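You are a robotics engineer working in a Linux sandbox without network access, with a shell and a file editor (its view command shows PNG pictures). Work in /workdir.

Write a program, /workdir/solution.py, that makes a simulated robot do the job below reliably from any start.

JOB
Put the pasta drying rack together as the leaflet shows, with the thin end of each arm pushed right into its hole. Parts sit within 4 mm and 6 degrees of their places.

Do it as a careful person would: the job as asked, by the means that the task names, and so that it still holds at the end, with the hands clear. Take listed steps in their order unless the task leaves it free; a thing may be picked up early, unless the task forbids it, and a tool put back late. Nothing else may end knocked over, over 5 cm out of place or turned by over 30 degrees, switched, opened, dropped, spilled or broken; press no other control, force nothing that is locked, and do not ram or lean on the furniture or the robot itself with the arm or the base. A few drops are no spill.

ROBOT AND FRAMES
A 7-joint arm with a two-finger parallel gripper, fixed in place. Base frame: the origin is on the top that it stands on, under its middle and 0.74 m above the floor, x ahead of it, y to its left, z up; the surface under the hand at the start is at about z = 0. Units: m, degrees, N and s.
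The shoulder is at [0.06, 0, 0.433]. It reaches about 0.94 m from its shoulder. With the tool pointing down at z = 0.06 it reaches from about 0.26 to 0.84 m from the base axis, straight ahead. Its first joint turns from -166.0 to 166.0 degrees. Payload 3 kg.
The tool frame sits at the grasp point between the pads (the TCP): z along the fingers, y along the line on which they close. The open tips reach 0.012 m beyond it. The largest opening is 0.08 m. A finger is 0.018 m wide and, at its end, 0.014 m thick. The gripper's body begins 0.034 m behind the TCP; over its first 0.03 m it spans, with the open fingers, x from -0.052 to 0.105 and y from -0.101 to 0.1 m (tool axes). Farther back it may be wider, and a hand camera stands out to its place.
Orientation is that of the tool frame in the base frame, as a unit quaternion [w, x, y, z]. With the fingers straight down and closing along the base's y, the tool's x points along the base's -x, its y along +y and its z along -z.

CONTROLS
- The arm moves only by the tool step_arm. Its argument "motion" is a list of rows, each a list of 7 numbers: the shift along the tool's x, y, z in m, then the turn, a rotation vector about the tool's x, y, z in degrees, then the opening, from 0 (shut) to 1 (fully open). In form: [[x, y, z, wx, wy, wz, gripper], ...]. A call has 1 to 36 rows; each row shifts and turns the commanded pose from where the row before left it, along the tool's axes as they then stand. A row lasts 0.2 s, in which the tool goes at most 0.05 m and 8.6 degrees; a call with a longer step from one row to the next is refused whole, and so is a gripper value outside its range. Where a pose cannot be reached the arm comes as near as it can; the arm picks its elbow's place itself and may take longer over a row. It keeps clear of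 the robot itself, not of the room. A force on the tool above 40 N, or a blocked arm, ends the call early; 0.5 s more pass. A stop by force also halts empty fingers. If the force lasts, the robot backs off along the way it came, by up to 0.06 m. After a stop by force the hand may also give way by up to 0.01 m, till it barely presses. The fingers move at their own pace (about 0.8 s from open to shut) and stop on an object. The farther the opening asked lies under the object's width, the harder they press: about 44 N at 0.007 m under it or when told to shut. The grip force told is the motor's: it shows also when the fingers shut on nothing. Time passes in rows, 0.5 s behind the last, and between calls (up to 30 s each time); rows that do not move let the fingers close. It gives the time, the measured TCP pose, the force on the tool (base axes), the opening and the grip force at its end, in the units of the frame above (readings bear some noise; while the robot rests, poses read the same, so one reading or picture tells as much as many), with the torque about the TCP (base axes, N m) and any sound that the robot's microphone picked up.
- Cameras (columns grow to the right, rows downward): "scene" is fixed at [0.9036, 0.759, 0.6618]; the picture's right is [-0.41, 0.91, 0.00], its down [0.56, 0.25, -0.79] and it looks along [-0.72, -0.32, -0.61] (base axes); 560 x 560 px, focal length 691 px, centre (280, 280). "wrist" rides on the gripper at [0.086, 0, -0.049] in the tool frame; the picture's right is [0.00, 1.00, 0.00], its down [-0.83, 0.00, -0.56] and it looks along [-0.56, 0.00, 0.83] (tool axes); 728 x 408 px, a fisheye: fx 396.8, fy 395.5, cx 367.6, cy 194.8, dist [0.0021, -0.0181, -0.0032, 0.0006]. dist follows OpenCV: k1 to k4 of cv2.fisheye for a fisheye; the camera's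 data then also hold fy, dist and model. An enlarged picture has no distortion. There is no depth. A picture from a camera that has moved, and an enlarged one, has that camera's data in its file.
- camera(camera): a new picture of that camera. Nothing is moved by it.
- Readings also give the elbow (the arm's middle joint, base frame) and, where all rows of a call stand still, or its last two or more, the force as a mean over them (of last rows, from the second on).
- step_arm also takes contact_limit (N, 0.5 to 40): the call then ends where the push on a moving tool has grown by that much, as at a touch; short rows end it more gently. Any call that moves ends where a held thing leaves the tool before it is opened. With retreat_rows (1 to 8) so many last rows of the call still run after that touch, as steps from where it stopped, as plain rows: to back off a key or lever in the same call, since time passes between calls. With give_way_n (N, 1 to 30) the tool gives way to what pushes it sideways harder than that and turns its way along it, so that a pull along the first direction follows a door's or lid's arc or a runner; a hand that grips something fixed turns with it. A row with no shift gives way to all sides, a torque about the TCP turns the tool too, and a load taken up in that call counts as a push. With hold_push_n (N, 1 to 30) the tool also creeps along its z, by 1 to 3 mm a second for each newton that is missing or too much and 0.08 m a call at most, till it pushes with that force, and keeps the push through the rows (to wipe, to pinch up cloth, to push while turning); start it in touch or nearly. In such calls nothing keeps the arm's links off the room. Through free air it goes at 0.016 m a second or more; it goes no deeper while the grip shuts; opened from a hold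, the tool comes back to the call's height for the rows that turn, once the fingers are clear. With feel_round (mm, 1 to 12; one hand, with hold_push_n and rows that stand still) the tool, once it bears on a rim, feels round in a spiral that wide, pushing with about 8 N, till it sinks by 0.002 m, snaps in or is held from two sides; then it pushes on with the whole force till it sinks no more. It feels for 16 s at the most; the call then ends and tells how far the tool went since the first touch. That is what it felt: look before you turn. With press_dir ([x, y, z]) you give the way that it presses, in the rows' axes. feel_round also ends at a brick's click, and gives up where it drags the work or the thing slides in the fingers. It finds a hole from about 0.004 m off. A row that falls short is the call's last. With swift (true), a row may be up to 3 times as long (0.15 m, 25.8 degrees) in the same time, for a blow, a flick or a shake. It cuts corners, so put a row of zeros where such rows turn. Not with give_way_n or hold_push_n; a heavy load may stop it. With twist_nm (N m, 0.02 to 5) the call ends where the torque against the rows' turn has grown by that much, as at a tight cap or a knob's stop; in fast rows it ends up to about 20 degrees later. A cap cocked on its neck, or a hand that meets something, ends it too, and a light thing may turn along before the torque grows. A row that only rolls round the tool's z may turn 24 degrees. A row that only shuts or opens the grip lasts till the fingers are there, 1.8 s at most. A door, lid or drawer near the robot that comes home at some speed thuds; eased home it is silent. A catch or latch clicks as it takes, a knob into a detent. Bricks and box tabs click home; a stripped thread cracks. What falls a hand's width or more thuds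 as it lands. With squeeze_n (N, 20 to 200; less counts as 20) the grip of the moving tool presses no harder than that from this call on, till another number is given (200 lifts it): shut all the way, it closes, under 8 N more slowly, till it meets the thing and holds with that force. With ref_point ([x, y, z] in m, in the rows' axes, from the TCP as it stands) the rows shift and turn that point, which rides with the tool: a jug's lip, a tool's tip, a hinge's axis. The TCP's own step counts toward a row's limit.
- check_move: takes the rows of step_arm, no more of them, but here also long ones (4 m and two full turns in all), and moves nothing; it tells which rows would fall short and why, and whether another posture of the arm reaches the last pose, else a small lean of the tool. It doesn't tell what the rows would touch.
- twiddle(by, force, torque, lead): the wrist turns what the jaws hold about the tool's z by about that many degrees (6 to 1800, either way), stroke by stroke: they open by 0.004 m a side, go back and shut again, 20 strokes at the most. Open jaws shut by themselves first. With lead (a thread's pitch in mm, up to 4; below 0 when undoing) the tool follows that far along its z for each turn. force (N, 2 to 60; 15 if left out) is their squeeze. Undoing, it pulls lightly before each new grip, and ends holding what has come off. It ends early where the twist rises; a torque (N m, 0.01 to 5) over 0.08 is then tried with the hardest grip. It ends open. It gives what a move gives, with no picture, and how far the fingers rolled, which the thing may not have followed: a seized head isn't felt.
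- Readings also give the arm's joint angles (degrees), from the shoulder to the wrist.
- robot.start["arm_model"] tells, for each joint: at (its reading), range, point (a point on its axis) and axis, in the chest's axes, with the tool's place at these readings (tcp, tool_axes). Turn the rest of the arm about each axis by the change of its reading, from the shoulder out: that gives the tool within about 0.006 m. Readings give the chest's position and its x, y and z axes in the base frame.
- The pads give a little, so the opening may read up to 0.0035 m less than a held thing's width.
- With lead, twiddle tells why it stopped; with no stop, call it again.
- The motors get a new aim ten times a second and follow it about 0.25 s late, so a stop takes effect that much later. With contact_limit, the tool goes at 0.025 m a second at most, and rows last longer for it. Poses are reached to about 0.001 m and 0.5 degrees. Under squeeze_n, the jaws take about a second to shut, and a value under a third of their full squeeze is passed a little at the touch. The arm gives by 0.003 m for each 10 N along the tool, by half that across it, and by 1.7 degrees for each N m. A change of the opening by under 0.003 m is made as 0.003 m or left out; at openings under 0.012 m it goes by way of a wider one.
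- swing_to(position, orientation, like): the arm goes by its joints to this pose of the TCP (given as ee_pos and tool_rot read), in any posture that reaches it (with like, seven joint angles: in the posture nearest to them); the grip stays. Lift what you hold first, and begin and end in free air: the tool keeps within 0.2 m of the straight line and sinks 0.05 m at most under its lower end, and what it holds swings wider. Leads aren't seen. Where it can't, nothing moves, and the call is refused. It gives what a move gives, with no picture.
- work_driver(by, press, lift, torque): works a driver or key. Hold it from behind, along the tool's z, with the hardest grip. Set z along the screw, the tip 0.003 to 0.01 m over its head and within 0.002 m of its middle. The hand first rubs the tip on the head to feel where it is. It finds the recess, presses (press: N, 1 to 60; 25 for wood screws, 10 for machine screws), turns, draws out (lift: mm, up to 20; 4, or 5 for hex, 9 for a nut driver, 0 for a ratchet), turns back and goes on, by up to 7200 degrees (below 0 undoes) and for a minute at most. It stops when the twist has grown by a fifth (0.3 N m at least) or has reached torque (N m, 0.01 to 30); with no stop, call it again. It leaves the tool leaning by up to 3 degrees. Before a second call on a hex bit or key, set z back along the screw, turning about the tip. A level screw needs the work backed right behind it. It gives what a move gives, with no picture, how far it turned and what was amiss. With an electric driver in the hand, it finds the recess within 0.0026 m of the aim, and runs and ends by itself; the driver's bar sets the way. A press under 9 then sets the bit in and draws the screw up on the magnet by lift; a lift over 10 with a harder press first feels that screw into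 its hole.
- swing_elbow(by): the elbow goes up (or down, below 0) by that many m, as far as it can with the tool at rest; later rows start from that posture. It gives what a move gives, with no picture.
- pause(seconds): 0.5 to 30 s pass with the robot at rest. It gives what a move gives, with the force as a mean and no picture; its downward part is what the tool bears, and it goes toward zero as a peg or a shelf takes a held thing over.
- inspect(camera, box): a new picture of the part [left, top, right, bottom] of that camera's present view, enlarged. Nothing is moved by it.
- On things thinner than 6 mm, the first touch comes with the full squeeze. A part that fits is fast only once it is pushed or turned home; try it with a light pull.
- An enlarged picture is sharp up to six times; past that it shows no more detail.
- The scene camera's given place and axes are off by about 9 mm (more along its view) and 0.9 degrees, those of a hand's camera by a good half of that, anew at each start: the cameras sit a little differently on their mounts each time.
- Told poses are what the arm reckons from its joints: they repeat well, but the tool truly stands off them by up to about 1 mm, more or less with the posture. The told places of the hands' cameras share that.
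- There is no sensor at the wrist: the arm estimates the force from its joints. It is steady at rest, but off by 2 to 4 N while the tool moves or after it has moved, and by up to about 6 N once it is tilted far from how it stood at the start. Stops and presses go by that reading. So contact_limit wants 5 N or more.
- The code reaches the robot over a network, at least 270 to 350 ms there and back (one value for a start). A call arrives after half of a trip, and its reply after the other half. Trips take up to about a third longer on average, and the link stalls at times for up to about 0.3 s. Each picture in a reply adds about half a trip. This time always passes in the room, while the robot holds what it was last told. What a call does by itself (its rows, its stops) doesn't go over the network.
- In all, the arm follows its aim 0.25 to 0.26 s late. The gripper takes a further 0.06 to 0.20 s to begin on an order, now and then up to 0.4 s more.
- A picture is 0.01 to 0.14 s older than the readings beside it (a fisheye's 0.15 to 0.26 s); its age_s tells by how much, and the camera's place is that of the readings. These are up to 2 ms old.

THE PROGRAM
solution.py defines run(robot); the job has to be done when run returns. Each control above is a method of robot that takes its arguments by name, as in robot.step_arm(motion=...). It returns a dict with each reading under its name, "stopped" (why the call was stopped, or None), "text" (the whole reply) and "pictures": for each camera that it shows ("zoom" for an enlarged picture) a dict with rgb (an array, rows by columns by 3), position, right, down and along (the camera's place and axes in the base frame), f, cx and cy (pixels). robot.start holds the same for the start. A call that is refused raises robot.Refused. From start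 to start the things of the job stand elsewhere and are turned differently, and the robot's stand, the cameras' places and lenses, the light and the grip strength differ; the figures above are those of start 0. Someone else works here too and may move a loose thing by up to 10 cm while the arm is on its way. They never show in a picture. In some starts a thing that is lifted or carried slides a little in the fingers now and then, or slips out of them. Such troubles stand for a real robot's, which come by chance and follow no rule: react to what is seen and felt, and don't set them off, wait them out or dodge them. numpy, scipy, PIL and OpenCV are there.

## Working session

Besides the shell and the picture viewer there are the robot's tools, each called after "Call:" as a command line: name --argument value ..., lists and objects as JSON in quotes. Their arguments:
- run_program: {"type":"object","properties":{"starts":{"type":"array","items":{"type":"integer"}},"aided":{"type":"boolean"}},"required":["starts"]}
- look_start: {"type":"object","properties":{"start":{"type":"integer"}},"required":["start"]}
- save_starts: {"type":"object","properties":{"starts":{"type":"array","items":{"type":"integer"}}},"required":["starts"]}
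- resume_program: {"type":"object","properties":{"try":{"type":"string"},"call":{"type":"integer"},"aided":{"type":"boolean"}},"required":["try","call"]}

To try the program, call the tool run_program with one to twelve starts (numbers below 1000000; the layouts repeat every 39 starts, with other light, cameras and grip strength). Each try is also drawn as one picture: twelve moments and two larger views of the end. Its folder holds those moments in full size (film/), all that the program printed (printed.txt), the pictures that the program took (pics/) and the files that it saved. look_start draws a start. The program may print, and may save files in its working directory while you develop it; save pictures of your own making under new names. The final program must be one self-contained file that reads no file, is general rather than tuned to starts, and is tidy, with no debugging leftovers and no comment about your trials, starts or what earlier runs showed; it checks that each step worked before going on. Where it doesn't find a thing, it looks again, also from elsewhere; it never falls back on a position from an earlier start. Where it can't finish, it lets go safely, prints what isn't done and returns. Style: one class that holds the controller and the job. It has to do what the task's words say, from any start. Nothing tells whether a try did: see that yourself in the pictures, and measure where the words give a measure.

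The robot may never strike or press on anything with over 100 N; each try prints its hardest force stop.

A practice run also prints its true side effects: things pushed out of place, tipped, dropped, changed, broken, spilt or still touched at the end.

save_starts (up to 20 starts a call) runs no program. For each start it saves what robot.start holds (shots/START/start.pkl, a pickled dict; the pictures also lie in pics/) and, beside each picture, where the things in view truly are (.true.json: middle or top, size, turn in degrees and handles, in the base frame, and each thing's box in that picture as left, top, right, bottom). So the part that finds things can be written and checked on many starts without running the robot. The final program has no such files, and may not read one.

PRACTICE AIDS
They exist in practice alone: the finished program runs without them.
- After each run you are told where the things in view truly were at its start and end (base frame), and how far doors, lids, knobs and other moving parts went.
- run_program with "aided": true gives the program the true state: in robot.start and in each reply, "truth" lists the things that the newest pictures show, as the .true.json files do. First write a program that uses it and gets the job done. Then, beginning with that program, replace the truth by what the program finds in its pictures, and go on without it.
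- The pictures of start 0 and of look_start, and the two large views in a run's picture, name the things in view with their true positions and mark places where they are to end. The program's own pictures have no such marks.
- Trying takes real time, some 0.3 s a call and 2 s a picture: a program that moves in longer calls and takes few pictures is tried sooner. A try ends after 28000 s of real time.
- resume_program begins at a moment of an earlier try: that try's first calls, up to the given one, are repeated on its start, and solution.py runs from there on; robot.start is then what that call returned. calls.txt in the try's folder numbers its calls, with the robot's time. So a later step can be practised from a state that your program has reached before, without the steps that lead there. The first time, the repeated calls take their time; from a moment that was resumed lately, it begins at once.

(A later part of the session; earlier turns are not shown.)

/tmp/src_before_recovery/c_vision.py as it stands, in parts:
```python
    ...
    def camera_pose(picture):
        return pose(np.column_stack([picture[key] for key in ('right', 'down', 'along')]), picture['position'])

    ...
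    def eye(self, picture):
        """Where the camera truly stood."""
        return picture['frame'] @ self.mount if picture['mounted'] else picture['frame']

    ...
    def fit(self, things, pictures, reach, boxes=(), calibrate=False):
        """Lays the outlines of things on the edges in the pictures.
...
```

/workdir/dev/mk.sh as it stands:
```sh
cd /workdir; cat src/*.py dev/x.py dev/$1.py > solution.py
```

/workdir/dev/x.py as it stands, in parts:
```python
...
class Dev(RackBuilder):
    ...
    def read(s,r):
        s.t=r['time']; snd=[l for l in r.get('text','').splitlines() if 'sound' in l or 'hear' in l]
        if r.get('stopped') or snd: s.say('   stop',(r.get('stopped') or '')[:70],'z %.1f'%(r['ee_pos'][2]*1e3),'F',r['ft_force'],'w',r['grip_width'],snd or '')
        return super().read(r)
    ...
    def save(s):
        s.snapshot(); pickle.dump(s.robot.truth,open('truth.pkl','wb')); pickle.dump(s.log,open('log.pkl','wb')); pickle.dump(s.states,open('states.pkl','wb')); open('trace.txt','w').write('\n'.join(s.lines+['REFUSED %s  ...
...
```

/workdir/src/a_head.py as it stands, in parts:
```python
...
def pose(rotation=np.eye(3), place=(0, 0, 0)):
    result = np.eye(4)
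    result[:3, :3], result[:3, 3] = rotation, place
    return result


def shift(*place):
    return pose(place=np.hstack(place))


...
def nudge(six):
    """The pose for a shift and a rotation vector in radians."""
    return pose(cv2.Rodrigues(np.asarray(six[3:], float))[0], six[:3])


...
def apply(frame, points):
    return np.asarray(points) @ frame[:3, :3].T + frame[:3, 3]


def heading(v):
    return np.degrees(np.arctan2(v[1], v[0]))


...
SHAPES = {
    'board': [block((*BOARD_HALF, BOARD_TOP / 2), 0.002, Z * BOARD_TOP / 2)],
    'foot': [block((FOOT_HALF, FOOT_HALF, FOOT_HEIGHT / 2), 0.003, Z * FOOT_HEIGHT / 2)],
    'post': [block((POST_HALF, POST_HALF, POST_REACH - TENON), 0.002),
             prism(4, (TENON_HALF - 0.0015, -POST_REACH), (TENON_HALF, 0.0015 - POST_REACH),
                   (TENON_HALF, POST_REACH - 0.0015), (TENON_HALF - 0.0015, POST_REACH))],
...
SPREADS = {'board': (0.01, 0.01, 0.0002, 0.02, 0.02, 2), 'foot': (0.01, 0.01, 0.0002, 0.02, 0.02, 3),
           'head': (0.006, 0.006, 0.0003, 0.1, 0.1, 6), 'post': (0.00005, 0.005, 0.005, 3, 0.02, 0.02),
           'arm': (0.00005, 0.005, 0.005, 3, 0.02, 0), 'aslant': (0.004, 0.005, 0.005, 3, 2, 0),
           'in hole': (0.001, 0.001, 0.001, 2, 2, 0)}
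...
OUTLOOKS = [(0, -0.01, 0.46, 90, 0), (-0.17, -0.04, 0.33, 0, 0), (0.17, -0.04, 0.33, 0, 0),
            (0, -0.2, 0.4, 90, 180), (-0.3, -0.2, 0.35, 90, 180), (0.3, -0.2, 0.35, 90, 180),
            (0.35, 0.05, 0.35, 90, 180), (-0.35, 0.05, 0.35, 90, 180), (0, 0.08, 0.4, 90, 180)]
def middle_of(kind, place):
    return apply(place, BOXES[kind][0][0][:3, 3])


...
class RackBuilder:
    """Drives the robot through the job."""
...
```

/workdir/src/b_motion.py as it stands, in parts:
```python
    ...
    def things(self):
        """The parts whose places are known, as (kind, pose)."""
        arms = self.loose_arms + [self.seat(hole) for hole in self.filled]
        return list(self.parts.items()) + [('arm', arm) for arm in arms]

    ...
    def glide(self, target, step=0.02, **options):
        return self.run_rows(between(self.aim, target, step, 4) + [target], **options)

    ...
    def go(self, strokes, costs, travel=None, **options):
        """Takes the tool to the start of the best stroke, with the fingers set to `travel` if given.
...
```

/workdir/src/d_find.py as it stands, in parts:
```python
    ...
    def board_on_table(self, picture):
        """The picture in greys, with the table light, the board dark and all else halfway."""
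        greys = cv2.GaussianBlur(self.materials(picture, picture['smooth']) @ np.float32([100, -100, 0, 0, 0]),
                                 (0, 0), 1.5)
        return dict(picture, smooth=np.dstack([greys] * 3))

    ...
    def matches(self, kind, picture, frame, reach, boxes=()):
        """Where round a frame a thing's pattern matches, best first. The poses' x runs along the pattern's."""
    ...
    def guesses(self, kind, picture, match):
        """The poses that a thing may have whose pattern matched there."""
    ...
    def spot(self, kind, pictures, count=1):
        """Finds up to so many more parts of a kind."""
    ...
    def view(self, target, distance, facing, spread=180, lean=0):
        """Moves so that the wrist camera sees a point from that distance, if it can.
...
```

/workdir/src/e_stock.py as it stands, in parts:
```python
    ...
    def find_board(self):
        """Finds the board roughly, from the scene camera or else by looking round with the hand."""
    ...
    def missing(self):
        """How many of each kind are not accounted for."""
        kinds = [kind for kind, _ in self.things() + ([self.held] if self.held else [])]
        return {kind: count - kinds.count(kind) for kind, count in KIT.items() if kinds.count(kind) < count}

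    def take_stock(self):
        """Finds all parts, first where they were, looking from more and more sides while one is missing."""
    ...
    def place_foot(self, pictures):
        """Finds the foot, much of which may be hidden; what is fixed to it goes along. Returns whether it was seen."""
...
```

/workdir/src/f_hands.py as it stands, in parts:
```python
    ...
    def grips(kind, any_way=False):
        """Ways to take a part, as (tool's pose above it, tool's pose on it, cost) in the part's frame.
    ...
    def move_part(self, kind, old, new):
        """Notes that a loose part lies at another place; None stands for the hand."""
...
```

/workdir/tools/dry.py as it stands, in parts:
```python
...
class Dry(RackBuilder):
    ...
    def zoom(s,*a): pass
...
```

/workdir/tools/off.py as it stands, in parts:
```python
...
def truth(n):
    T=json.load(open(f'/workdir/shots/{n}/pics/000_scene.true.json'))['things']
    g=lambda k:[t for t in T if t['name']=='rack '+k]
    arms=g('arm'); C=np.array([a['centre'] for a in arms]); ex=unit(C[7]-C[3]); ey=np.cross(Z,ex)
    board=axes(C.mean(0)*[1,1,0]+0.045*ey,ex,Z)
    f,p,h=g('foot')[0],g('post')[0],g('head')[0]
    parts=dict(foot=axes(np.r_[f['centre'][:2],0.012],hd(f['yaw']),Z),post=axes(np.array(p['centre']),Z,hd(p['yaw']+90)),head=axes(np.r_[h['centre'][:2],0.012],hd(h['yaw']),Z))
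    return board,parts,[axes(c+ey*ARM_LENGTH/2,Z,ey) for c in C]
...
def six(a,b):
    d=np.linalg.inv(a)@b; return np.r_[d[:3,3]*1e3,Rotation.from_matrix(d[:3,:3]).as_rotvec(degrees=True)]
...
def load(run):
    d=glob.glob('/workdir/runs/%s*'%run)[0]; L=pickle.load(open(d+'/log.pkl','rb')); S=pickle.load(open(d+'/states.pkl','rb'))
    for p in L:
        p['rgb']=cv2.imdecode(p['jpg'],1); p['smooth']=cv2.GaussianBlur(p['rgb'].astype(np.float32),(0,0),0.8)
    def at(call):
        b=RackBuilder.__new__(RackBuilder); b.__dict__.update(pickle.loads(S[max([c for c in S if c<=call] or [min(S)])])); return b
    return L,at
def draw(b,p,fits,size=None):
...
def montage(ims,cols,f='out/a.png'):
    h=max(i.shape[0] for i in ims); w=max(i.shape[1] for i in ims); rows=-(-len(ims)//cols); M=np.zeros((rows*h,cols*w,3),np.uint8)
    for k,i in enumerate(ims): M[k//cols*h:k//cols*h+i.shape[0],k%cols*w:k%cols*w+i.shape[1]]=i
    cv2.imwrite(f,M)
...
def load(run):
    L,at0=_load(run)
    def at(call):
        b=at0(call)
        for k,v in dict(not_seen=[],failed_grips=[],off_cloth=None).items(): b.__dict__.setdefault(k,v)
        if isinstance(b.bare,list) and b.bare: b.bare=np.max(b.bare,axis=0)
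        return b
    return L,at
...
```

```bash
cd /workdir; cat > /tmp/t2.py <<'E'
exec(open('tools/off.py').read())
L,at=load('043_start13')
b=at(41); ims=[]
for k in (2,3,4,8,9,10):
    p=L[k-1]; b.mount=p['mount']
    ims.append(draw(b,p,[('board',b.board)]+b.things()))
montage(ims,2)
T=pickle.load(open('runs/043_start13/truth.pkl','rb'))
print(len(T)); 
for t in T[:12]: print(t[0],t[1],[(n,c,y) for n,c,y in t[2] if 'arm' not in n])
for c in (15,23,41,48,67,70,81): 
    bb=at(c); print(c,{k:(middle_of(k,v)*1e3).round(1) for k,v in bb.parts.items()})
E
python3 /tmp/t2.py
```

```text
387
1 camera [('rack foot', [0.146, -0.491, 0.029], -89.0), ('rack post', [0.299, -0.319, 0.025], -5.0), ('rack head', [0.306, -0.547, 0.036], 117.0)]
2 step_arm [('rack foot', [0.146, -0.491, 0.029], -89.0), ('rack post', [0.299, -0.319, 0.025], -5.0), ('rack head', [0.306, -0.547, 0.036], 117.0)]
3 swing_to [('rack foot', [0.146, -0.491, 0.029], -89.0), ('rack post', [0.299, -0.319, 0.025], -5.0), ('rack head', [0.306, -0.547, 0.036], 117.0)]
4 camera [('rack foot', [0.146, -0.491, 0.029], -89.0), ('rack post', [0.299, -0.319, 0.025], -5.0), ('rack head', [0.306, -0.547, 0.036], 117.0)]
5 swing_to [('rack foot', [0.146, -0.491, 0.029], -89.0), ('rack post', [0.299, -0.319, 0.025], -5.0), ('rack head', [0.306, -0.547, 0.036], 117.0)]
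6 camera [('rack foot', [0.146, -0.491, 0.029], -89.0), ('rack post', [0.299, -0.319, 0.025], -5.0), ('rack head', [0.306, -0.547, 0.036], 117.0)]
7 swing_to [('rack foot', [0.146, -0.491, 0.029], -89.0), ('rack post', [0.299, -0.319, 0.025], -5.0), ('rack head', [0.306, -0.547, 0.036], 117.0)]
8 swing_to [('rack foot', [0.146, -0.491, 0.029], -89.0), ('rack post', [0.299, -0.319, 0.025], -5.0), ('rack head', [0.306, -0.547, 0.036], 117.0)]
9 camera [('rack foot', [0.146, -0.491, 0.029], -89.0), ('rack post', [0.299, -0.319, 0.025], -5.0), ('rack head', [0.306, -0.547, 0.036], 117.0)]
10 step_arm [('rack foot', [0.146, -0.491, 0.029], -89.0), ('rack post', [0.299, -0.319, 0.025], -5.0), ('rack head', [0.306, -0.547, 0.036], 117.0)]
11 swing_to [('rack foot', [0.146, -0.491, 0.029], -89.0), ('rack post', [0.299, -0.319, 0.025], -5.0), ('rack head', [0.306, -0.547, 0.036], 117.0)]
12 step_arm [('rack foot', [0.146, -0.491, 0.029], -89.0), ('rack post', [0.299, -0.319, 0.025], -5.0), ('rack head', [0.306, -0.547, 0.036], 117.0)]
15 {'foot': array([ 145.9, -487.9,   29.1]), 'head': array([ 304.9, -546.8,   35.5]), 'post': array([ 301.6, -318.4,   25. ])}
23 {'foot': array([ 145.9, -487.9,   29.1]), 'head': array([ 304.9, -546.8,   35.5]), 'post': array([ 301.6, -318.4,   25. ])}
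41 {'foot': array([ 145.9, -487.9,   29.1]), 'head': array([ 302. , -546.9,   35.5]), 'post': array([ 341. , -319.8,   25. ])}
48 {'foot': array([ 149.8, -493.1,   29. ]), 'head': array([ 309.5, -550.9,   35.5])}
67 {'foot': array([ 149.6, -489.4,   29.2]), 'head': array([ 309.5, -550.9,   35.5]), 'post': array([ 149.6, -489.4,  136.2])}
70 {'foot': array([ 149.6, -489.4,   29.2]), 'head': array([ 309.5, -550.9,   35.5]), 'post': array([ 149.6, -489.4,  136.2])}
81 {'foot': array([ 149.6, -489.4,   29.2]), 'head': array([ 309.5, -550.9,   35.5]), 'post': array([ 149.6, -489.4,  136.2])}
```

View /workdir/out/a.png

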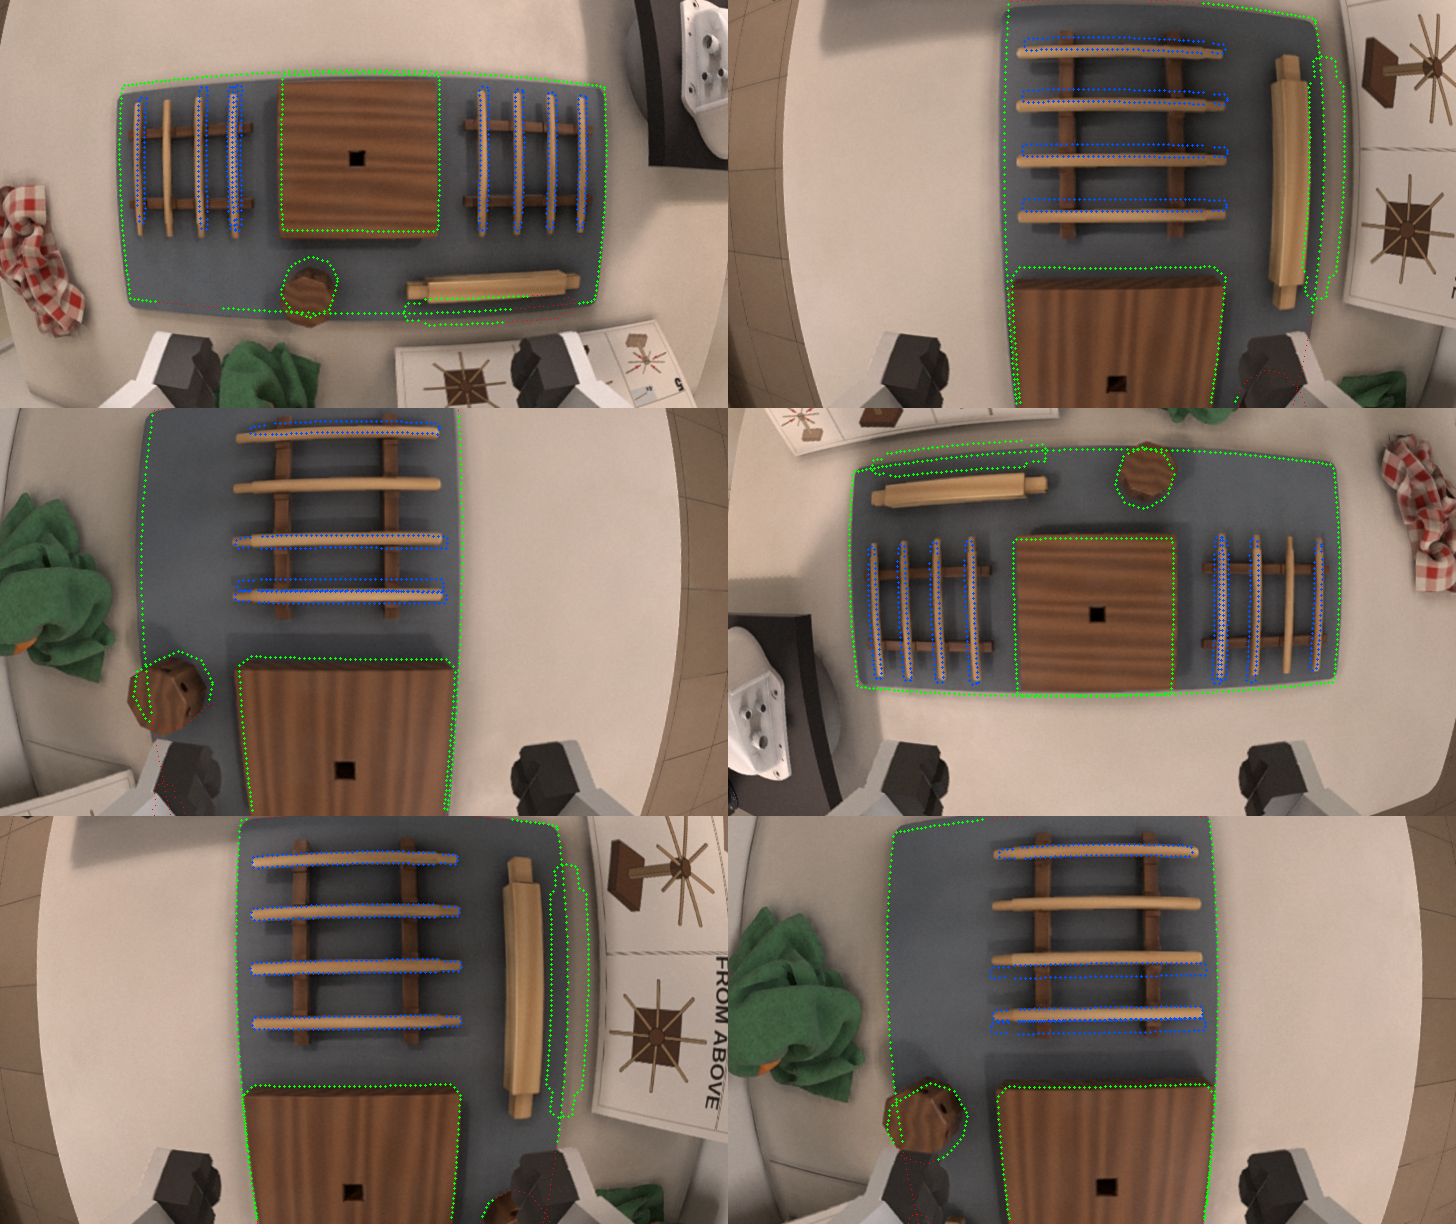

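```bash
cd /workdir; cat > /tmp/t3.py <<'E'
exec(open('tools/off.py').read())
L,at=load('043_start13')
b=at(11); P=L[1:4]; b.mount=np.eye(4); b.parts={}; b.loose_arms=[]
B0=b.board.copy()
m=b.matches('board',P[0],b.board,0.45)[0]; b.board=b.guesses('board',P[0],m)[0]
print('guess',six(B0,b.board))
def cal(pics,things,reach):
    things=[('board',b.board)]+things
    fits=b.fit([(k,p,SPREADS[k]) for k,p in things],pics,reach,calibrate=True); b.board=fits[0][0]
    print(reach,six(np.eye(4),b.mount),six(B0,b.board),[round(f[1],2) for f in fits]); return fits
G=[b.board_on_table(p) for p in P]
cal(G,[],0.025); ims=[draw(b,dict(p,rgb=np.uint8(np.clip(p['smooth']+128,0,255))),[('board',b.board)]) for p in G]
cal(P,[],0.004); ims+=[draw(b,p,[('board',b.board)]) for p in P]
montage([ims[k] for k in (0,3,1,4,2,5)],2)
print(b.place_foot(P))
for kind,count in b.missing().items():
    for place in b.spot(kind,P,count): b.move_part(kind,None,place)
print(len(b.loose_arms),list(b.parts))
cal(P,b.things(),0.003)
cal(P,b.things(),0.008)
E
python3 /tmp/t3.py
```

```text
guess [-0.     7.999  0.039 -0.004  0.001 -0.   ]
0.025 [-0.568 -8.068  3.744  0.048  0.366  0.307] [-1.516 -0.154  0.042 -0.003 -0.     0.412] [np.float64(0.77)]
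0.004 [ 2.247 -7.775  4.88   0.071  0.063  0.588] [-0.252  0.011  0.043 -0.001  0.001  0.131] [np.float64(0.88)]
True
8 ['foot', 'post', 'head']
0.003 [ 3.101 -7.707  4.945  0.071 -0.021  0.735] [-0.007 -0.001  0.003  0.     0.    -0.001] [np.float64(0.88), np.float64(0.82), np.float64(0.91), np.float64(0.51), np.float64(0.52), np.float64(0.69), np.float64(0.57), np.float64(0.58), np.float64(0.9), np.float64(0.89), np.float64(0.91), np.float64(0.92)]
0.008 [ 3.149 -7.704  4.976  0.072 -0.026  0.739] [-0.003  0.    -0.032  0.001 -0.001 -0.006] [np.float64(0.88), np.float64(0.82), np.float64(0.92), np.float64(0.5), np.float64(0.52), np.float64(0.69), np.float64(0.57), np.float64(0.58), np.float64(0.91), np.float64(0.89), np.float64(0.91), np.float64(0.92)]
```

View /workdir/out/a.png

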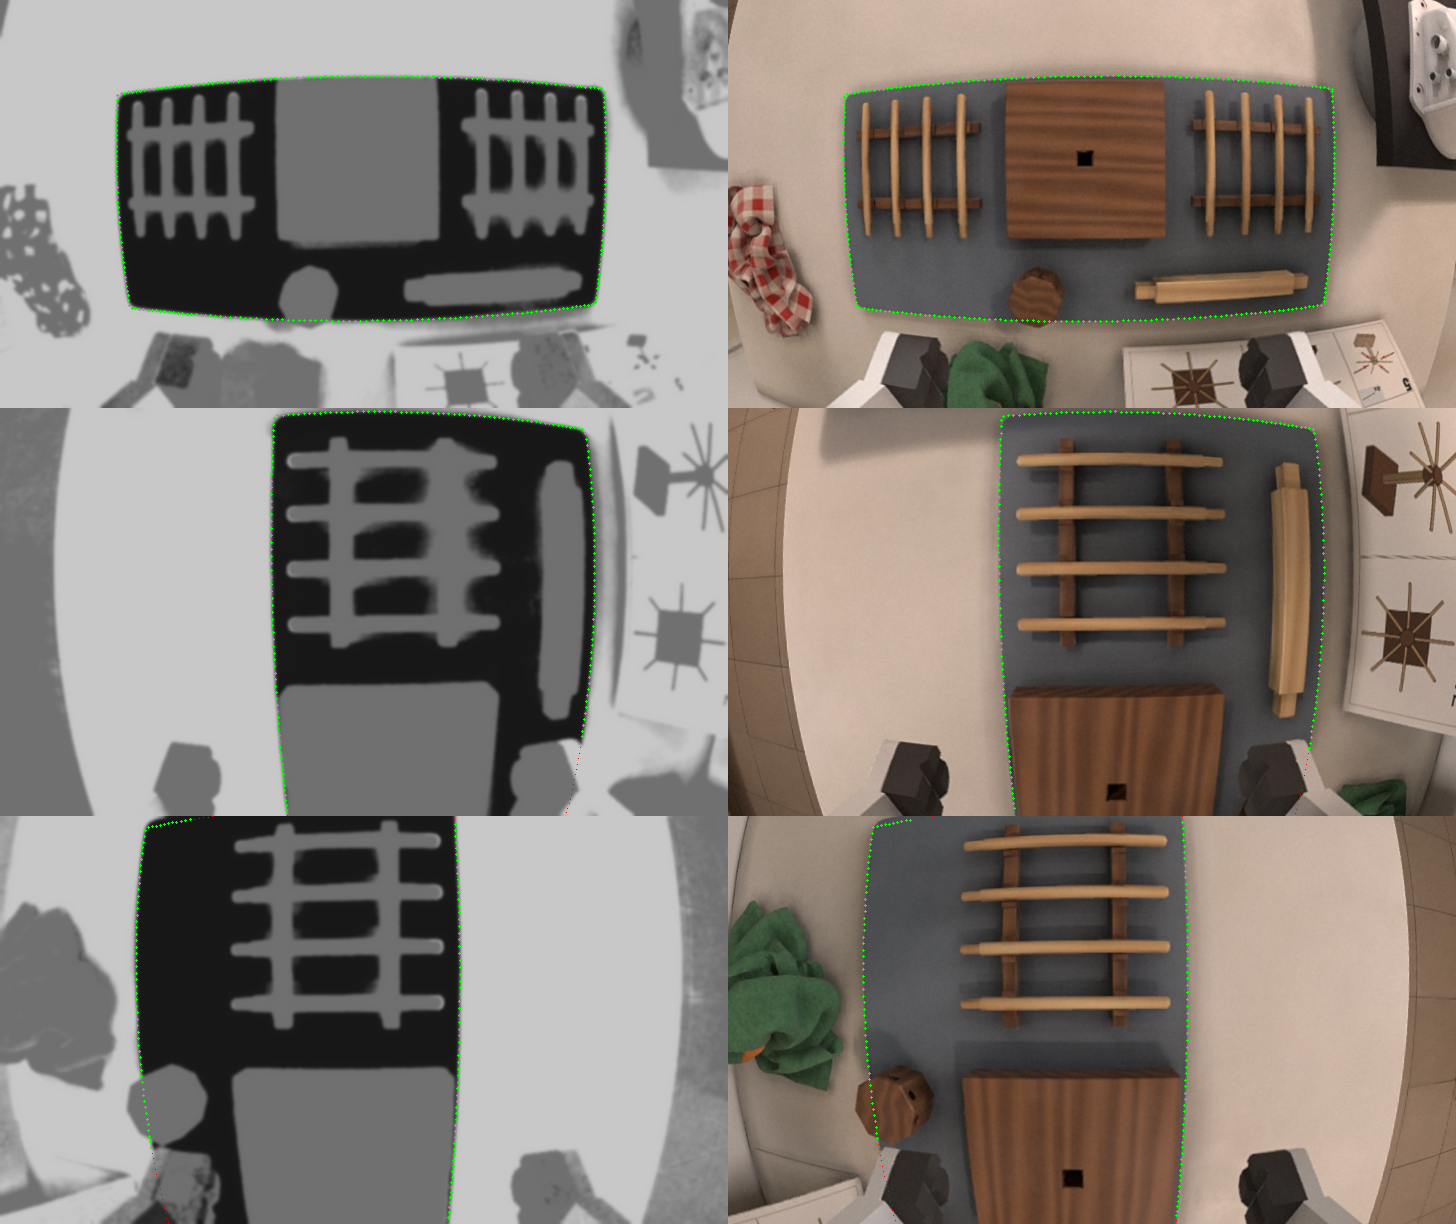

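```bash
cd /workdir; cat > /tmp/t4.py <<'E'
exec(open('tools/off.py').read())
import os
for d in sorted(glob.glob('runs/04[3]_*')+glob.glob('runs/039_*')):
    L=pickle.load(open(d+'/log.pkl','rb'))
    E=[(k+1,six(p['frame'],RackBuilder.camera_pose(p)),p.get('age_s')) for k,p in enumerate(L) if 'dist' in p and p['mounted']]
    big=[(k,e.round(1).tolist()) for k,e,a in E if np.abs(e[:3]).max()>0.8 or np.abs(e[3:]).max()>0.15]
    print(d,len(E),np.abs([e for _,e,_ in E]).max(0),big[:3])
L,at=load('043_start13'); b=at(11)
for k in (2,3,4,8,9,10): print(k,six(b.board,L[k-1]['frame']),L[k-1].get('age_s'))
E
python3 /tmp/t4.py; sed -n 1,12p runs/043_start13/calls.txt | cut -c1-330
```

```text
runs/039_start100 17 [0.939 1.097 0.437 0.291 0.214 0.157] [(6, [-0.4, 0.9, 0.3, 0.0, 0.0, -0.1]), (9, [0.3, 0.9, 0.4, 0.0, -0.0, 0.0]), (19, [0.2, -1.1, 0.2, -0.1, -0.2, -0.0])]
runs/039_start101 28 [1.793 1.466 1.139 0.303 0.397 0.25 ] [(2, [-1.8, -1.5, 1.1, -0.1, 0.4, 0.3]), (3, [0.0, -0.4, 0.1, 0.1, -0.1, 0.2]), (4, [-1.3, -0.3, 0.0, 0.1, -0.0, 0.1])]
runs/039_start102 16 [1.318 1.807 1.426 0.188 0.162 0.154] [(2, [1.3, 0.2, -0.4, -0.2, -0.1, 0.0]), (3, [0.8, -1.5, -0.4, -0.1, -0.0, -0.0]), (4, [0.4, -0.8, -0.4, -0.0, -0.0, 0.1])]
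runs/039_start103 21 [1.443 1.351 0.971 0.2   0.334 0.427] [(2, [-0.3, 0.3, 0.2, 0.1, 0.2, 0.1]), (3, [0.4, 0.1, -0.6, -0.2, 0.2, 0.3]), (4, [0.5, 0.8, 0.5, -0.0, 0.2, -0.1])]
runs/039_start104 39 [1.704 1.274 0.801 0.133 0.177 0.194] [(3, [-0.1, -0.9, -0.3, 0.1, -0.0, -0.0]), (5, [-0.4, -0.8, -0.7, 0.1, -0.0, -0.1]), (6, [-1.1, -0.3, -0.0, -0.1, -0.1, -0.1])]
runs/039_start105 18 [1.389 0.77  0.718 0.18  0.268 0.179] [(2, [-1.1, 0.2, -0.6, 0.2, 0.2, -0.2]), (4, [-0.9, -0.6, -0.3, 0.1, 0.1, 0.2]), (6, [-0.7, 0.5, 0.2, 0.2, 0.2, 0.0])]
runs/039_start106 28 [1.223 1.851 0.901 0.407 0.168 0.641] [(3, [1.0, -0.3, -0.3, 0.0, -0.0, -0.0]), (6, [0.8, -0.8, -0.2, 0.1, -0.1, 0.6]), (14, [0.4, -1.3, -0.5, 0.1, -0.1, -0.0])]
runs/039_start107 21 [1.005 1.473 1.039 0.437 0.251 0.256] [(2, [0.2, -0.5, -0.4, -0.1, 0.2, 0.1]), (3, [0.2, -0.3, -0.5, -0.0, -0.0, 0.3]), (4, [0.3, -1.3, -0.3, -0.0, 0.1, 0.2])]
runs/039_start108 125 [1.498 1.769 1.199 0.338 0.283 0.571] [(10, [0.3, 0.9, 0.5, 0.0, -0.1, -0.0]), (12, [-0.8, -0.1, -0.1, -0.0, 0.2, -0.1]), (24, [-1.1, 0.0, 0.4, 0.1, 0.1, 0.1])]
runs/039_start96 62 [1.188 1.023 1.449 0.619 0.54  0.223] [(3, [-0.2, 0.2, 0.4, -0.1, -0.2, -0.1]), (4, [0.9, 0.6, 0.5, -0.1, 0.0, -0.0]), (6, [0.4, -0.4, 0.7, -0.0, -0.2, 0.0])]
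runs/039_start98 31 [1.398 1.169 0.599 0.208 0.171 0.391] [(4, [-0.0, -0.9, -0.2, 0.0, 0.2, -0.2]), (9, [-0.0, -0.9, -0.3, -0.1, 0.0, -0.0]), (10, [-0.1, -0.8, -0.2, -0.1, 0.1, -0.1])]
runs/039_start99 19 [1.449 1.065 0.842 0.22  0.336 0.367] [(2, [0.9, -0.1, 0.3, 0.1, -0.0, -0.1]), (6, [0.4, -0.2, 0.0, 0.2, -0.2, -0.0]), (9, [0.2, -0.2, 0.8, -0.0, 0.1, 0.0])]
runs/043_start13 75 [0.902 1.314 1.43  0.576 0.293 0.245] [(2, [0.2, 0.6, -0.5, 0.6, -0.2, -0.1]), (3, [0.6, -0.8, 0.0, 0.1, -0.0, -0.2]), (6, [-0.2, -1.3, 0.2, 0.0, 0.1, -0.2])]
runs/043_start22 137 [1.162 1.218 1.075 0.633 0.392 0.3  ] [(2, [-0.4, -0.1, -0.3, -0.0, -0.0, -0.2]), (4, [0.6, 0.0, -0.2, -0.2, -0.2, 0.1]), (9, [0.1, -0.6, -0.1, 0.0, 0.0, -0.3])]
runs/043_start26 30 [2.095 1.749 1.085 0.428 0.303 0.231] [(3, [-0.7, -0.9, -0.1, 0.0, -0.0, -0.2]), (5, [1.2, 0.6, -0.1, 0.3, -0.2, -0.0]), (6, [-1.0, -1.0, -0.2, 0.1, -0.1, -0.2])]
runs/043_start9 25 [1.932 0.897 1.061 0.271 0.449 0.209] [(6, [-0.4, -0.6, -0.1, -0.0, 0.1, -0.2]), (8, [-1.0, -0.5, 0.5, 0.0, 0.1, -0.1]), (9, [-0.0, -0.5, 0.6, -0.0, 0.0, 0.2])]
2 [  -8.095  -39.513  479.553    0.324 -179.831   -7.444] 0.197
3 [-177.706  -69.17   350.551  124.888  125.105    4.47 ] 0.197
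4 [ 161.834  -68.285  349.744  125.578 -124.684   -4.79 ] 0.205
8 [  0.417 -10.869 480.375 175.973   0.033  -0.256] 0.21
9 [-170.216  -40.336  350.45   125.267  125.172    4.985] 0.206
10 [ 170.207  -40.049  350.61   124.991 -125.269   -4.607] 0.208
1 0.2 s camera
2 4.5 s step_arm
3 6.3 s swing_to
4 6.6 s camera
5 9.3 s swing_to
6 9.6 s camera
7 12.8 s swing_to
8 15.7 s swing_to
9 16.1 s camera
10 30.8 s step_arm
11 34.2 s swing_to
12 39.0 s step_arm
```

```bash
cd /workdir; cat > /tmp/t5.py <<'E'
exec(open('tools/off.py').read())
for d in sorted(glob.glob('runs/04[3]_*')+glob.glob('runs/039_*')):
  L,at=load(d[5:]); out=[]
  for own in (0,1):
    b=at(11); P=[dict(p) for p in L[1:4]]; b.mount=np.eye(4); b.parts={}; b.loose_arms=[]; b.filled=set(); b.fixed=set()
    if b.board is None: b.board=at(60).board
    if own:
        for p in P: p['frame']=b.camera_pose(p)
    m=b.matches('board',P[0],b.board,0.45)[0]; b.board=b.guesses('board',P[0],m)[0]
    def cal(pics,things,reach):
        things=[('board',b.board)]+things
        fits=b.fit([(k,p,SPREADS[k]) for k,p in things],pics,reach,calibrate=True); b.board=fits[0][0]
        return fits
    cal([b.board_on_table(p) for p in P],[],0.025); cal(P,[],0.004)
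    b.place_foot(P)
    for kind,count in b.missing().items():
        for place in b.spot(kind,P,count): b.move_part(kind,None,place)
    F=cal(P,b.things(),0.003)
    print(d,own,six(np.eye(4),b.mount).round(1),np.array([f[1] for f in F]).round(2),flush=True)
E
python3 /tmp/t5.py
```

```text
runs/039_start100 0 [-4.7 -7.9  5.4 -0.2 -0.3 -0.4] [0.85 0.87 0.92 0.85 0.84 0.87 0.91 0.87 0.87 0.86 0.91 0.92]
runs/039_start100 1 [-4.2 -7.6  5.3 -0.2 -0.3 -0.3] [0.88 0.91 0.93 0.88 0.84 0.87 0.91 0.87 0.86 0.88 0.92 0.92]
runs/039_start101 0 [ 1.8  4.7 -2.2 -0.2  0.1  0.3] [0.86 0.81 0.91 0.86 0.84 0.77 0.91 0.87 0.83 0.83 0.84 0.78]
runs/039_start101 1 [ 2.4  4.5 -2.7 -0.2  0.  -0.1] [0.9  0.94 0.95 0.92 0.93 0.86 0.88 0.83 0.84 0.9  0.94 0.91]
runs/039_start102 0 [ 2.5 -0.7 -4.5  0.1 -0.3  0.9] [0.92 0.85 0.93 0.86 0.92 0.89 0.88 0.88 0.91 0.87 0.86 0.89]
runs/039_start102 1 [ 2.7 -0.5 -4.2  0.3 -0.2  1.2] [0.9  0.75 0.94 0.59 0.92 0.89 0.89 0.88 0.91 0.88 0.86 0.91]
runs/039_start103 0 [ 5.5 -2.6 -1.1  0.1 -0.7  0.5] [0.86 0.9  0.94 0.94 0.88 0.86 0.88 0.89 0.9  0.87 0.84 0.84]
runs/039_start103 1 [ 5.5 -2.5 -1.2  0.2 -0.8  0.4] [0.88 0.87 0.94 0.92 0.87 0.89 0.86 0.89 0.9  0.88 0.85 0.86]
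runs/039_start104 0 [-6.1  3.4  1.4  0.4 -0.2  0.5] [0.9  0.9  0.9  0.87 0.82 0.84 0.93 0.85 0.92 0.88 0.85 0.84]
runs/039_start104 1 [-5.4  4.   1.8  0.4 -0.3  0.2] [0.91 0.9  0.91 0.9  0.83 0.85 0.92 0.88 0.86 0.93 0.86 0.85]
runs/039_start105 0 [-0.2 -0.1  8.7  0.1 -0.1  0.5] [0.89 0.89 0.92 0.89 0.81 0.77 0.88 0.81 0.89 0.92 0.92 0.92]
runs/039_start105 1 [ 0.2 -0.1  8.9 -0.1 -0.2  0.3] [0.91 0.89 0.91 0.92 0.81 0.89 0.77 0.9  0.82 0.91 0.92 0.93]
runs/039_start106 0 [ 1.9 -2.3 -3.6 -0.2 -0.2 -0.4] [0.93 0.71 0.95 0.91 0.86 0.89 0.78 0.87 0.81 0.85 0.7  0.79]
runs/039_start106 1 [ 1.4 -2.9 -3.3 -0.4 -0.1 -0.2] [0.92 0.72 0.94 0.91 0.86 0.88 0.78 0.88 0.8  0.85 0.69 0.79]
runs/039_start107 0 [-4.6 -4.8 -2.4 -0.1 -0.5  0.2] [0.92 0.76 0.89 0.71 0.9  0.9  0.9  0.92 0.93 0.9  0.93 0.92]
runs/039_start107 1 [-4.4 -2.4 -2.   0.2 -0.7 -0.1] [0.93 0.77 0.91 0.7  0.9  0.89 0.91 0.92 0.93 0.92 0.94 0.94]
runs/039_start108 0 [-0.3  5.1  9.5  0.4  0.2  0.1] [0.91 0.9  0.95 0.91 0.89 0.9  0.91 0.95 0.95 0.92 0.96 0.92]
runs/039_start108 1 [-0.6  5.4  9.4  0.4  0.2 -0.1] [0.91 0.89 0.95 0.92 0.89 0.9  0.91 0.95 0.95 0.93 0.95 0.92]
runs/039_start96 0 [ 2.7  3.5  5.8 -0.6 -0.8  0.5] [0.74 0.94 0.93 0.92 0.89 0.72 0.92 0.88 0.92 0.73 0.86 0.88]
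runs/039_start96 1 [ 2.3  3.4  5.4 -0.5 -0.7  0.5] [0.74 0.92 0.94 0.88 0.9  0.74 0.92 0.68 0.92 0.74 0.86 0.81]
runs/039_start98 0 [-1.   0.4  3.3 -0.1 -0.3  0.7] [0.88 0.85 0.92 0.92 0.94 0.92 0.9  0.93 0.9  0.91 0.89 0.91]
runs/039_start98 1 [-2.2  2.3  3.5  0.3 -0.3  0.5] [0.88 0.81 0.94 0.93 0.92 0.81 0.93 0.94 0.92 0.89 0.9  0.92]
runs/039_start99 0 [ 1.1 -0.6 -0.6  0.1  0.1  0.2] [0.92 0.87 0.93 0.86 0.92 0.89 0.88 0.91 0.91 0.95 0.88 0.94]
runs/039_start99 1 [ 0.7 -0.9 -1.   0.1  0.1  0.1] [0.91 0.84 0.93 0.85 0.92 0.89 0.87 0.9  0.91 0.96 0.88 0.94]
runs/043_start13 0 [ 3.1 -7.7  4.9  0.1 -0.   0.7] [0.88 0.82 0.91 0.51 0.52 0.69 0.57 0.58 0.9  0.89 0.91 0.92]
runs/043_start13 1 [ 0.5 -4.8  5.3 -0.2  0.2  0. ] [0.91 0.91 0.92 0.94 0.86 0.89 0.86 0.92 0.89 0.9  0.92 0.93]
runs/043_start22 0 [ 4.3  0.2 -9.8 -0.2 -0.3  0.7] [0.89 0.83 0.9  0.88 0.8  0.94 0.87 0.93 0.91 0.85 0.9  0.88]
runs/043_start22 1 [ 3.8  0.5 -9.5 -0.1 -0.2  0.5] [0.9  0.84 0.89 0.9  0.8  0.94 0.93 0.87 0.85 0.87 0.91 0.89]
runs/043_start26 0 [-6.6  5.   1.4  0.   0.3  0.5] [0.91 0.82 0.87 0.89 0.89 0.89 0.93 0.95 0.94 0.86 0.94 0.93]
runs/043_start26 1 [-6.   4.5  1.6 -0.1  0.3  0.4] [0.9  0.82 0.89 0.92 0.89 0.89 0.95 0.93 0.87 0.94 0.93 0.93]
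runs/043_start9 0 [ -1.2  -1.1 -10.2   0.2  -0.1  -0.1] [0.89 0.94 0.91 0.78 0.79 0.85 0.88 0.78 0.83 0.92 0.95 0.92]
runs/043_start9 1 [ -0.9  -0.7 -10.3   0.2  -0.1  -0. ] [0.91 0.93 0.92 0.76 0.79 0.85 0.89 0.78 0.83 0.93 0.95 0.92]
```

```bash
cd /workdir; cat > dev/probe.py <<'E'
def run(robot):
    b=Dev(robot); b.find_board()
    def rep(tag,r):
        t=b.tool.copy()
        if 'ee_pos' in r:
            w,x,y,z=r['tool_rot']; t=pose(Rotation.from_quat([x,y,z,w]).as_matrix(),r['ee_pos'])
        s='%s t=%s has=%s tool-last %s tool-aim %s'%(tag,r.get('time'),'ee_pos' in r,six(b.tool,t),six(b.aim,t))
        if 'wrist' in r.get('pictures',{}): s+=' cam-last %s'%six(b.tool@b.wrist,b.camera_pose(r['pictures']['wrist']))
        print(s)
    for x,y,d,f,l in OUTLOOKS[:4]:
        b.view(apply(b.board,(x,y,0.02)),d,heading(b.board[:3,0])+f,l)
        print('swung',six(b.aim,b.tool))
        rep('cam1',robot.camera(camera='wrist')); rep('cam2',robot.camera(camera='wrist'))
        rep('pause',robot.pause(seconds=0.5)); rep('cam3',robot.camera(camera='wrist'))
        r=robot.step_arm(motion=[[0,0,0.01,0,0,0,1]]*2); b.aim=b.aim@shift(0,0,0.02); b.read(r); rep('step',r); rep('cam4',robot.camera(camera='wrist'))
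    print(list(r), list(robot.camera(camera='wrist')))
E
sh dev/mk.sh probe
```

```text
(no output)
```

Call:
run_program --starts '[13]' --aided true

```text
start 13: the program ran to its end; ended at 36 s after 31 calls; force stops 0; side effects: none; picture: runs/044_start13/film.png
truly, at the start (base frame, m): rack foot middle [0.146, -0.491, 0.029], turned -89.0 degrees; rack post middle [0.299, -0.319, 0.025], turned -5.0 degrees; rack head middle [0.306, -0.547, 0.036], turned 117.0 degrees; rack arm middle [0.15, -0.347, 0.029], turned -179.0 degrees; rack arm middle [0.149, -0.302, 0.029], turned -179.0 degrees; rack arm middle [0.149, -0.257, 0.029], turned -179.0 degrees; rack arm middle [0.148, -0.212, 0.029], turned -179.0 degrees; rack arm middle [0.153, -0.637, 0.029], turned -179.0 degrees; rack arm middle [0.153, -0.682, 0.029], turned -179.0 degrees; rack arm middle [0.154, -0.727, 0.029], turned -179.0 degrees; rack arm middle [0.154, -0.772, 0.029], turned -179.0 degrees; drying rack board middle [0.196, -0.491, 0.014], turned -89.0 degrees; drying rack leaflet middle [0.482, -0.234, 0.133], turned -90.0 degrees; green t-shirt middle [0.483, -0.64, 0.032], its own corners (two of the hem, then the upper outer ends) [[0.404, -0.645, 0.001], [0.476, -0.636, 0.001], [0.533, -0.739, 0.001], [0.428, -0.564, 0.001]], the middle of its top edge [0.567, -0.663, 0.005], 21% lying open
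truly, at the end (base frame, m): rack foot middle [0.146, -0.491, 0.029], turned -89.0 degrees; rack post middle [0.299, -0.319, 0.025], turned -5.0 degrees; rack head middle [0.306, -0.547, 0.036], turned 117.0 degrees; rack arm middle [0.15, -0.347, 0.029], turned -179.0 degrees; rack arm middle [0.149, -0.302, 0.029], turned -179.0 degrees; rack arm middle [0.149, -0.257, 0.029], turned -179.0 degrees; rack arm middle [0.148, -0.212, 0.029], turned -179.0 degrees; rack arm middle [0.153, -0.637, 0.029], turned -179.0 degrees; rack arm middle [0.153, -0.682, 0.029], turned -179.0 degrees; rack arm middle [0.154, -0.727, 0.029], turned -179.0 degrees; rack arm middle [0.154, -0.772, 0.029], turned -179.0 degrees; drying rack board middle [0.196, -0.491, 0.014], turned -89.0 degrees
.    0.06  0.02 -0.23] tool-aim [-0.04 -0.6  -0.49 -0.1   0.1   0.06]
cam3 t=None has=False tool-last [ 0.  0. -0.  0. -0. -0.] tool-aim [-0.04 -0.7  -0.49 -0.16  0.08  0.29] cam-last [-0.1  -0.99 -0.2   0.11  0.03 -0.25]
step t=16.4 has=True tool-last [ 0.  0.  0.  0. -0. -0.] tool-aim [ 0.4  -0.1   0.55 -0.02  0.18  0.08]
cam4 t=None has=False tool-last [ 0.  0.  0.  0. -0. -0.] tool-aim [ 0.4  -0.1   0.55 -0.02  0.18  0.08] cam-last [-0.1  -0.82 -0.4   0.04  0.04  0.01]
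swung [ 0.15  0.2  -0.03  0.12 -0.08 -0.14]
cam1 t=None has=False tool-last [ 0.  0. -0.  0. -0.  0.] tool-aim [ 0.15  0.2  -0.03  0.12 -0.08 -0.14] cam-last [-0.4  -0.33 -0.39  0.06 -0.13 -0.03]
cam2 t=None has=False tool-last [ 0.  0. -0.  0. -0.  0.] tool-aim [ 0.15  0.2  -0.03  0.12 -0.08 -0.14] cam-last [-0.4  -0.33 -0.49  0.06 -0.15 -0.01]
pause t=25.2 has=True tool-last [ 0.05 -0.   -0.09  0.16  0.    0.04] tool-aim [ 0.2   0.2  -0.12  0.28 -0.08 -0.09]
cam3 t=None has=False tool-last [ 0.  0. -0.  0. -0.  0.] tool-aim [ 0.15  0.2  -0.03  0.12 -0.08 -0.14] cam-last [-0.4  -0.33 -0.39  0.06 -0.15 -0.01]
step t=26.9 has=True tool-last [ 0.  0. -0. -0.  0.  0.] tool-aim [-0.19  0.   -0.03  0.28 -0.08 -0.09]
cam4 t=None has=False tool-last [ 0.  0. -0. -0.  0.  0.] tool-aim [-0.19  0.   -0.03  0.28 -0.08 -0.09] cam-last [-0.7  -0.14 -0.37  0.1   0.01  0.05]
swung [ 0.47  0.56 -0.31 -0.05 -0.14 -0.13]
cam1 t=None has=False tool-last [ 0. -0.  0. -0.  0. -0.] tool-aim [ 0.47  0.56 -0.31 -0.05 -0.14 -0.13] cam-last [-0.58  0.1  -0.21  0.15  0.01 -0.16]
cam2 t=None has=False tool-last [ 0. -0.  0. -0.  0. -0.] tool-aim [ 0.47  0.56 -0.31 -0.05 -0.14 -0.13] cam-last [-0.61 -0.04 -0.12  0.14  0.03 -0.16]
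pause t=33.1 has=True tool-last [-0.21 -0.19  0.11  0.14  0.02 -0.08] tool-aim [ 0.26  0.38 -0.2   0.09 -0.12 -0.21]
cam3 t=None has=False tool-last [ 0. -0.  0. -0.  0. -0.] tool-aim [ 0.47  0.56 -0.31 -0.05 -0.14 -0.13] cam-last [-0.53  0.01 -0.12  0.14  0.02 -0.16]
step t=34.9 has=True tool-last [-0.  0.  0. -0.  0.  0.] tool-aim [-0.01  0.12  0.19 -0.02 -0.15 -0.23]
cam4 t=None has=False tool-last [-0.  0.  0. -0.  0.  0.] tool-aim [-0.01  0.12  0.19 -0.02 -0.15 -0.23] cam-last [-0.22  0.15 -0.52  0.15 -0.03 -0.07]
['stopped', 'text', 'time', 'ee_pos', 'tool_rot', 'ft_force', 'torque', 'grip_width', 'gripper_force', 'joint angles', 'elbow', "joints allow a turn about the tool's z of", 'chest position', 'chest axes', 'truth', 'pictures'] ['stopped', 'text', 'taken', 'truth', 'pictures']
```

```bash
cd /workdir; cat runs/044_start13/printed.txt | cut -c1-220; ls runs/044_start13/pics | head; cat runs/044_start13/pics/002_wrist.json 2>/dev/null | head -50
```

```text
swung [ 0.33  0.1   0.07 -0.08 -0.09 -0.14]
cam1 t=None has=False tool-last [-0.  0.  0.  0.  0.  0.] tool-aim [ 0.33  0.1   0.07 -0.08 -0.09 -0.14] cam-last [-0.02  0.27 -0.16  0.17  0.03  0.  ]
cam2 t=None has=False tool-last [-0.  0.  0.  0.  0.  0.] tool-aim [ 0.33  0.1   0.07 -0.08 -0.09 -0.14] cam-last [-0.12  0.36 -0.05  0.19  0.03 -0.  ]
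pause t=7.7 has=True tool-last [-0.41 -0.    0.11 -0.    0.11  0.  ] tool-aim [-0.08  0.1   0.18 -0.08  0.02 -0.14]
cam3 t=None has=False tool-last [-0.  0.  0.  0.  0.  0.] tool-aim [ 0.33  0.1   0.07 -0.08 -0.09 -0.14] cam-last [-0.12  0.36 -0.05  0.19  0.03 -0.  ]
step t=9.4 has=True tool-last [ 0.  0. -0.  0. -0.  0.] tool-aim [-0.13 -0.3   0.47 -0.08  0.13 -0.14]
cam4 t=None has=False tool-last [ 0.  0. -0.  0. -0.  0.] tool-aim [-0.13 -0.3   0.47 -0.08  0.13 -0.14] cam-last [-0.02 -0.35 -0.31 -0.04  0.03 -0.04]
swung [-0.04 -0.7  -0.49 -0.16  0.08  0.29]
cam1 t=None has=False tool-last [ 0.  0. -0.  0. -0. -0.] tool-aim [-0.04 -0.7  -0.49 -0.16  0.08  0.29] cam-last [-0.1  -0.98 -0.3   0.12  0.03 -0.2 ]
cam2 t=None has=False tool-last [ 0.  0. -0.  0. -0. -0.] tool-aim [-0.04 -0.7  -0.49 -0.16  0.08  0.29] cam-last [-0.1  -0.99 -0.2   0.12  0.03 -0.25]
pause t=14.6 has=True tool-last [ 0.    0.1   0.    0.06  0.02 -0.23] tool-aim [-0.04 -0.6  -0.49 -0.1   0.1   0.06]
cam3 t=None has=False tool-last [ 0.  0. -0.  0. -0. -0.] tool-aim [-0.04 -0.7  -0.49 -0.16  0.08  0.29] cam-last [-0.1  -0.99 -0.2   0.11  0.03 -0.25]
step t=16.4 has=True tool-last [ 0.  0.  0.  0. -0. -0.] tool-aim [ 0.4  -0.1   0.55 -0.02  0.18  0.08]
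cam4 t=None has=False tool-last [ 0.  0.  0.  0. -0. -0.] tool-aim [ 0.4  -0.1   0.55 -0.02  0.18  0.08] cam-last [-0.1  -0.82 -0.4   0.04  0.04  0.01]
swung [ 0.15  0.2  -0.03  0.12 -0.08 -0.14]
cam1 t=None has=False tool-last [ 0.  0. -0.  0. -0.  0.] tool-aim [ 0.15  0.2  -0.03  0.12 -0.08 -0.14] cam-last [-0.4  -0.33 -0.39  0.06 -0.13 -0.03]
cam2 t=None has=False tool-last [ 0.  0. -0.  0. -0.  0.] tool-aim [ 0.15  0.2  -0.03  0.12 -0.08 -0.14] cam-last [-0.4  -0.33 -0.49  0.06 -0.15 -0.01]
pause t=25.2 has=True tool-last [ 0.05 -0.   -0.09  0.16  0.    0.04] tool-aim [ 0.2   0.2  -0.12  0.28 -0.08 -0.09]
cam3 t=None has=False tool-last [ 0.  0. -0.  0. -0.  0.] tool-aim [ 0.15  0.2  -0.03  0.12 -0.08 -0.14] cam-last [-0.4  -0.33 -0.39  0.06 -0.15 -0.01]
step t=26.9 has=True tool-last [ 0.  0. -0. -0.  0.  0.] tool-aim [-0.19  0.   -0.03  0.28 -0.08 -0.09]
cam4 t=None has=False tool-last [ 0.  0. -0. -0.  0.  0.] tool-aim [-0.19  0.   -0.03  0.28 -0.08 -0.09] cam-last [-0.7  -0.14 -0.37  0.1   0.01  0.05]
swung [ 0.47  0.56 -0.31 -0.05 -0.14 -0.13]
cam1 t=None has=False tool-last [ 0. -0.  0. -0.  0. -0.] tool-aim [ 0.47  0.56 -0.31 -0.05 -0.14 -0.13] cam-last [-0.58  0.1  -0.21  0.15  0.01 -0.16]
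cam2 t=None has=False tool-last [ 0. -0.  0. -0.  0. -0.] tool-aim [ 0.47  0.56 -0.31 -0.05 -0.14 -0.13] cam-last [-0.61 -0.04 -0.12  0.14  0.03 -0.16]
pause t=33.1 has=True tool-last [-0.21 -0.19  0.11  0.14  0.02 -0.08] tool-aim [ 0.26  0.38 -0.2   0.09 -0.12 -0.21]
cam3 t=None has=False tool-last [ 0. -0.  0. -0.  0. -0.] tool-aim [ 0.47  0.56 -0.31 -0.05 -0.14 -0.13] cam-last [-0.53  0.01 -0.12  0.14  0.02 -0.16]
step t=34.9 has=True tool-last [-0.  0.  0. -0.  0.  0.] tool-aim [-0.01  0.12  0.19 -0.02 -0.15 -0.23]
cam4 t=None has=False tool-last [-0.  0.  0. -0.  0.  0.] tool-aim [-0.01  0.12  0.19 -0.02 -0.15 -0.23] cam-last [-0.22  0.15 -0.52  0.15 -0.03 -0.07]
['stopped', 'text', 'time', 'ee_pos', 'tool_rot', 'ft_force', 'torque', 'grip_width', 'gripper_force', 'joint angles', 'elbow', "joints allow a turn about the tool's z of", 'chest position', 'chest axes', 'truth', 'pictu
000_scene.json
000_scene.png
000_wrist.json
000_wrist.png
001_scene.json
001_scene.png
004_wrist.json
004_wrist.png
005_wrist.json
005_wrist.png
```

```bash
cd /workdir; cat > dev/probe.py <<'E'
def run(robot):
    b=Dev(robot); b.take_stock(); rec=[]
    rng=np.random.default_rng(1)
    for rep in range(3):
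        H=b.parts['head']; g=b.grips('head')
        n=b.go([[shift(0.03*Z)@H@a] for a,on,_ in g],[c+rng.random()*3 for *_,c in g],opening=0.08)
        base=b.aim.copy()
        for k in range(9):
            p=b.zoom(apply(H,SHAPES['head'][0]),0.01)
            rec.append((rep,len(b.log)-1,b.aim.copy(),b.tool.copy(),b.camera_pose(robot.camera(camera='wrist')['pictures']['wrist']) ,b.joints.copy()))
            b.glide(base@nudge(np.r_[rng.uniform(-0.012,0.012,3),rng.uniform(-0.03,0.03,3)]),0.01)
        b.view(apply(b.board,(0,0,0)),0.4,0)
    pickle.dump(rec,open('rec.pkl','wb')); b.save()
E
sh dev/mk.sh probe
```

```text
(no output)
```

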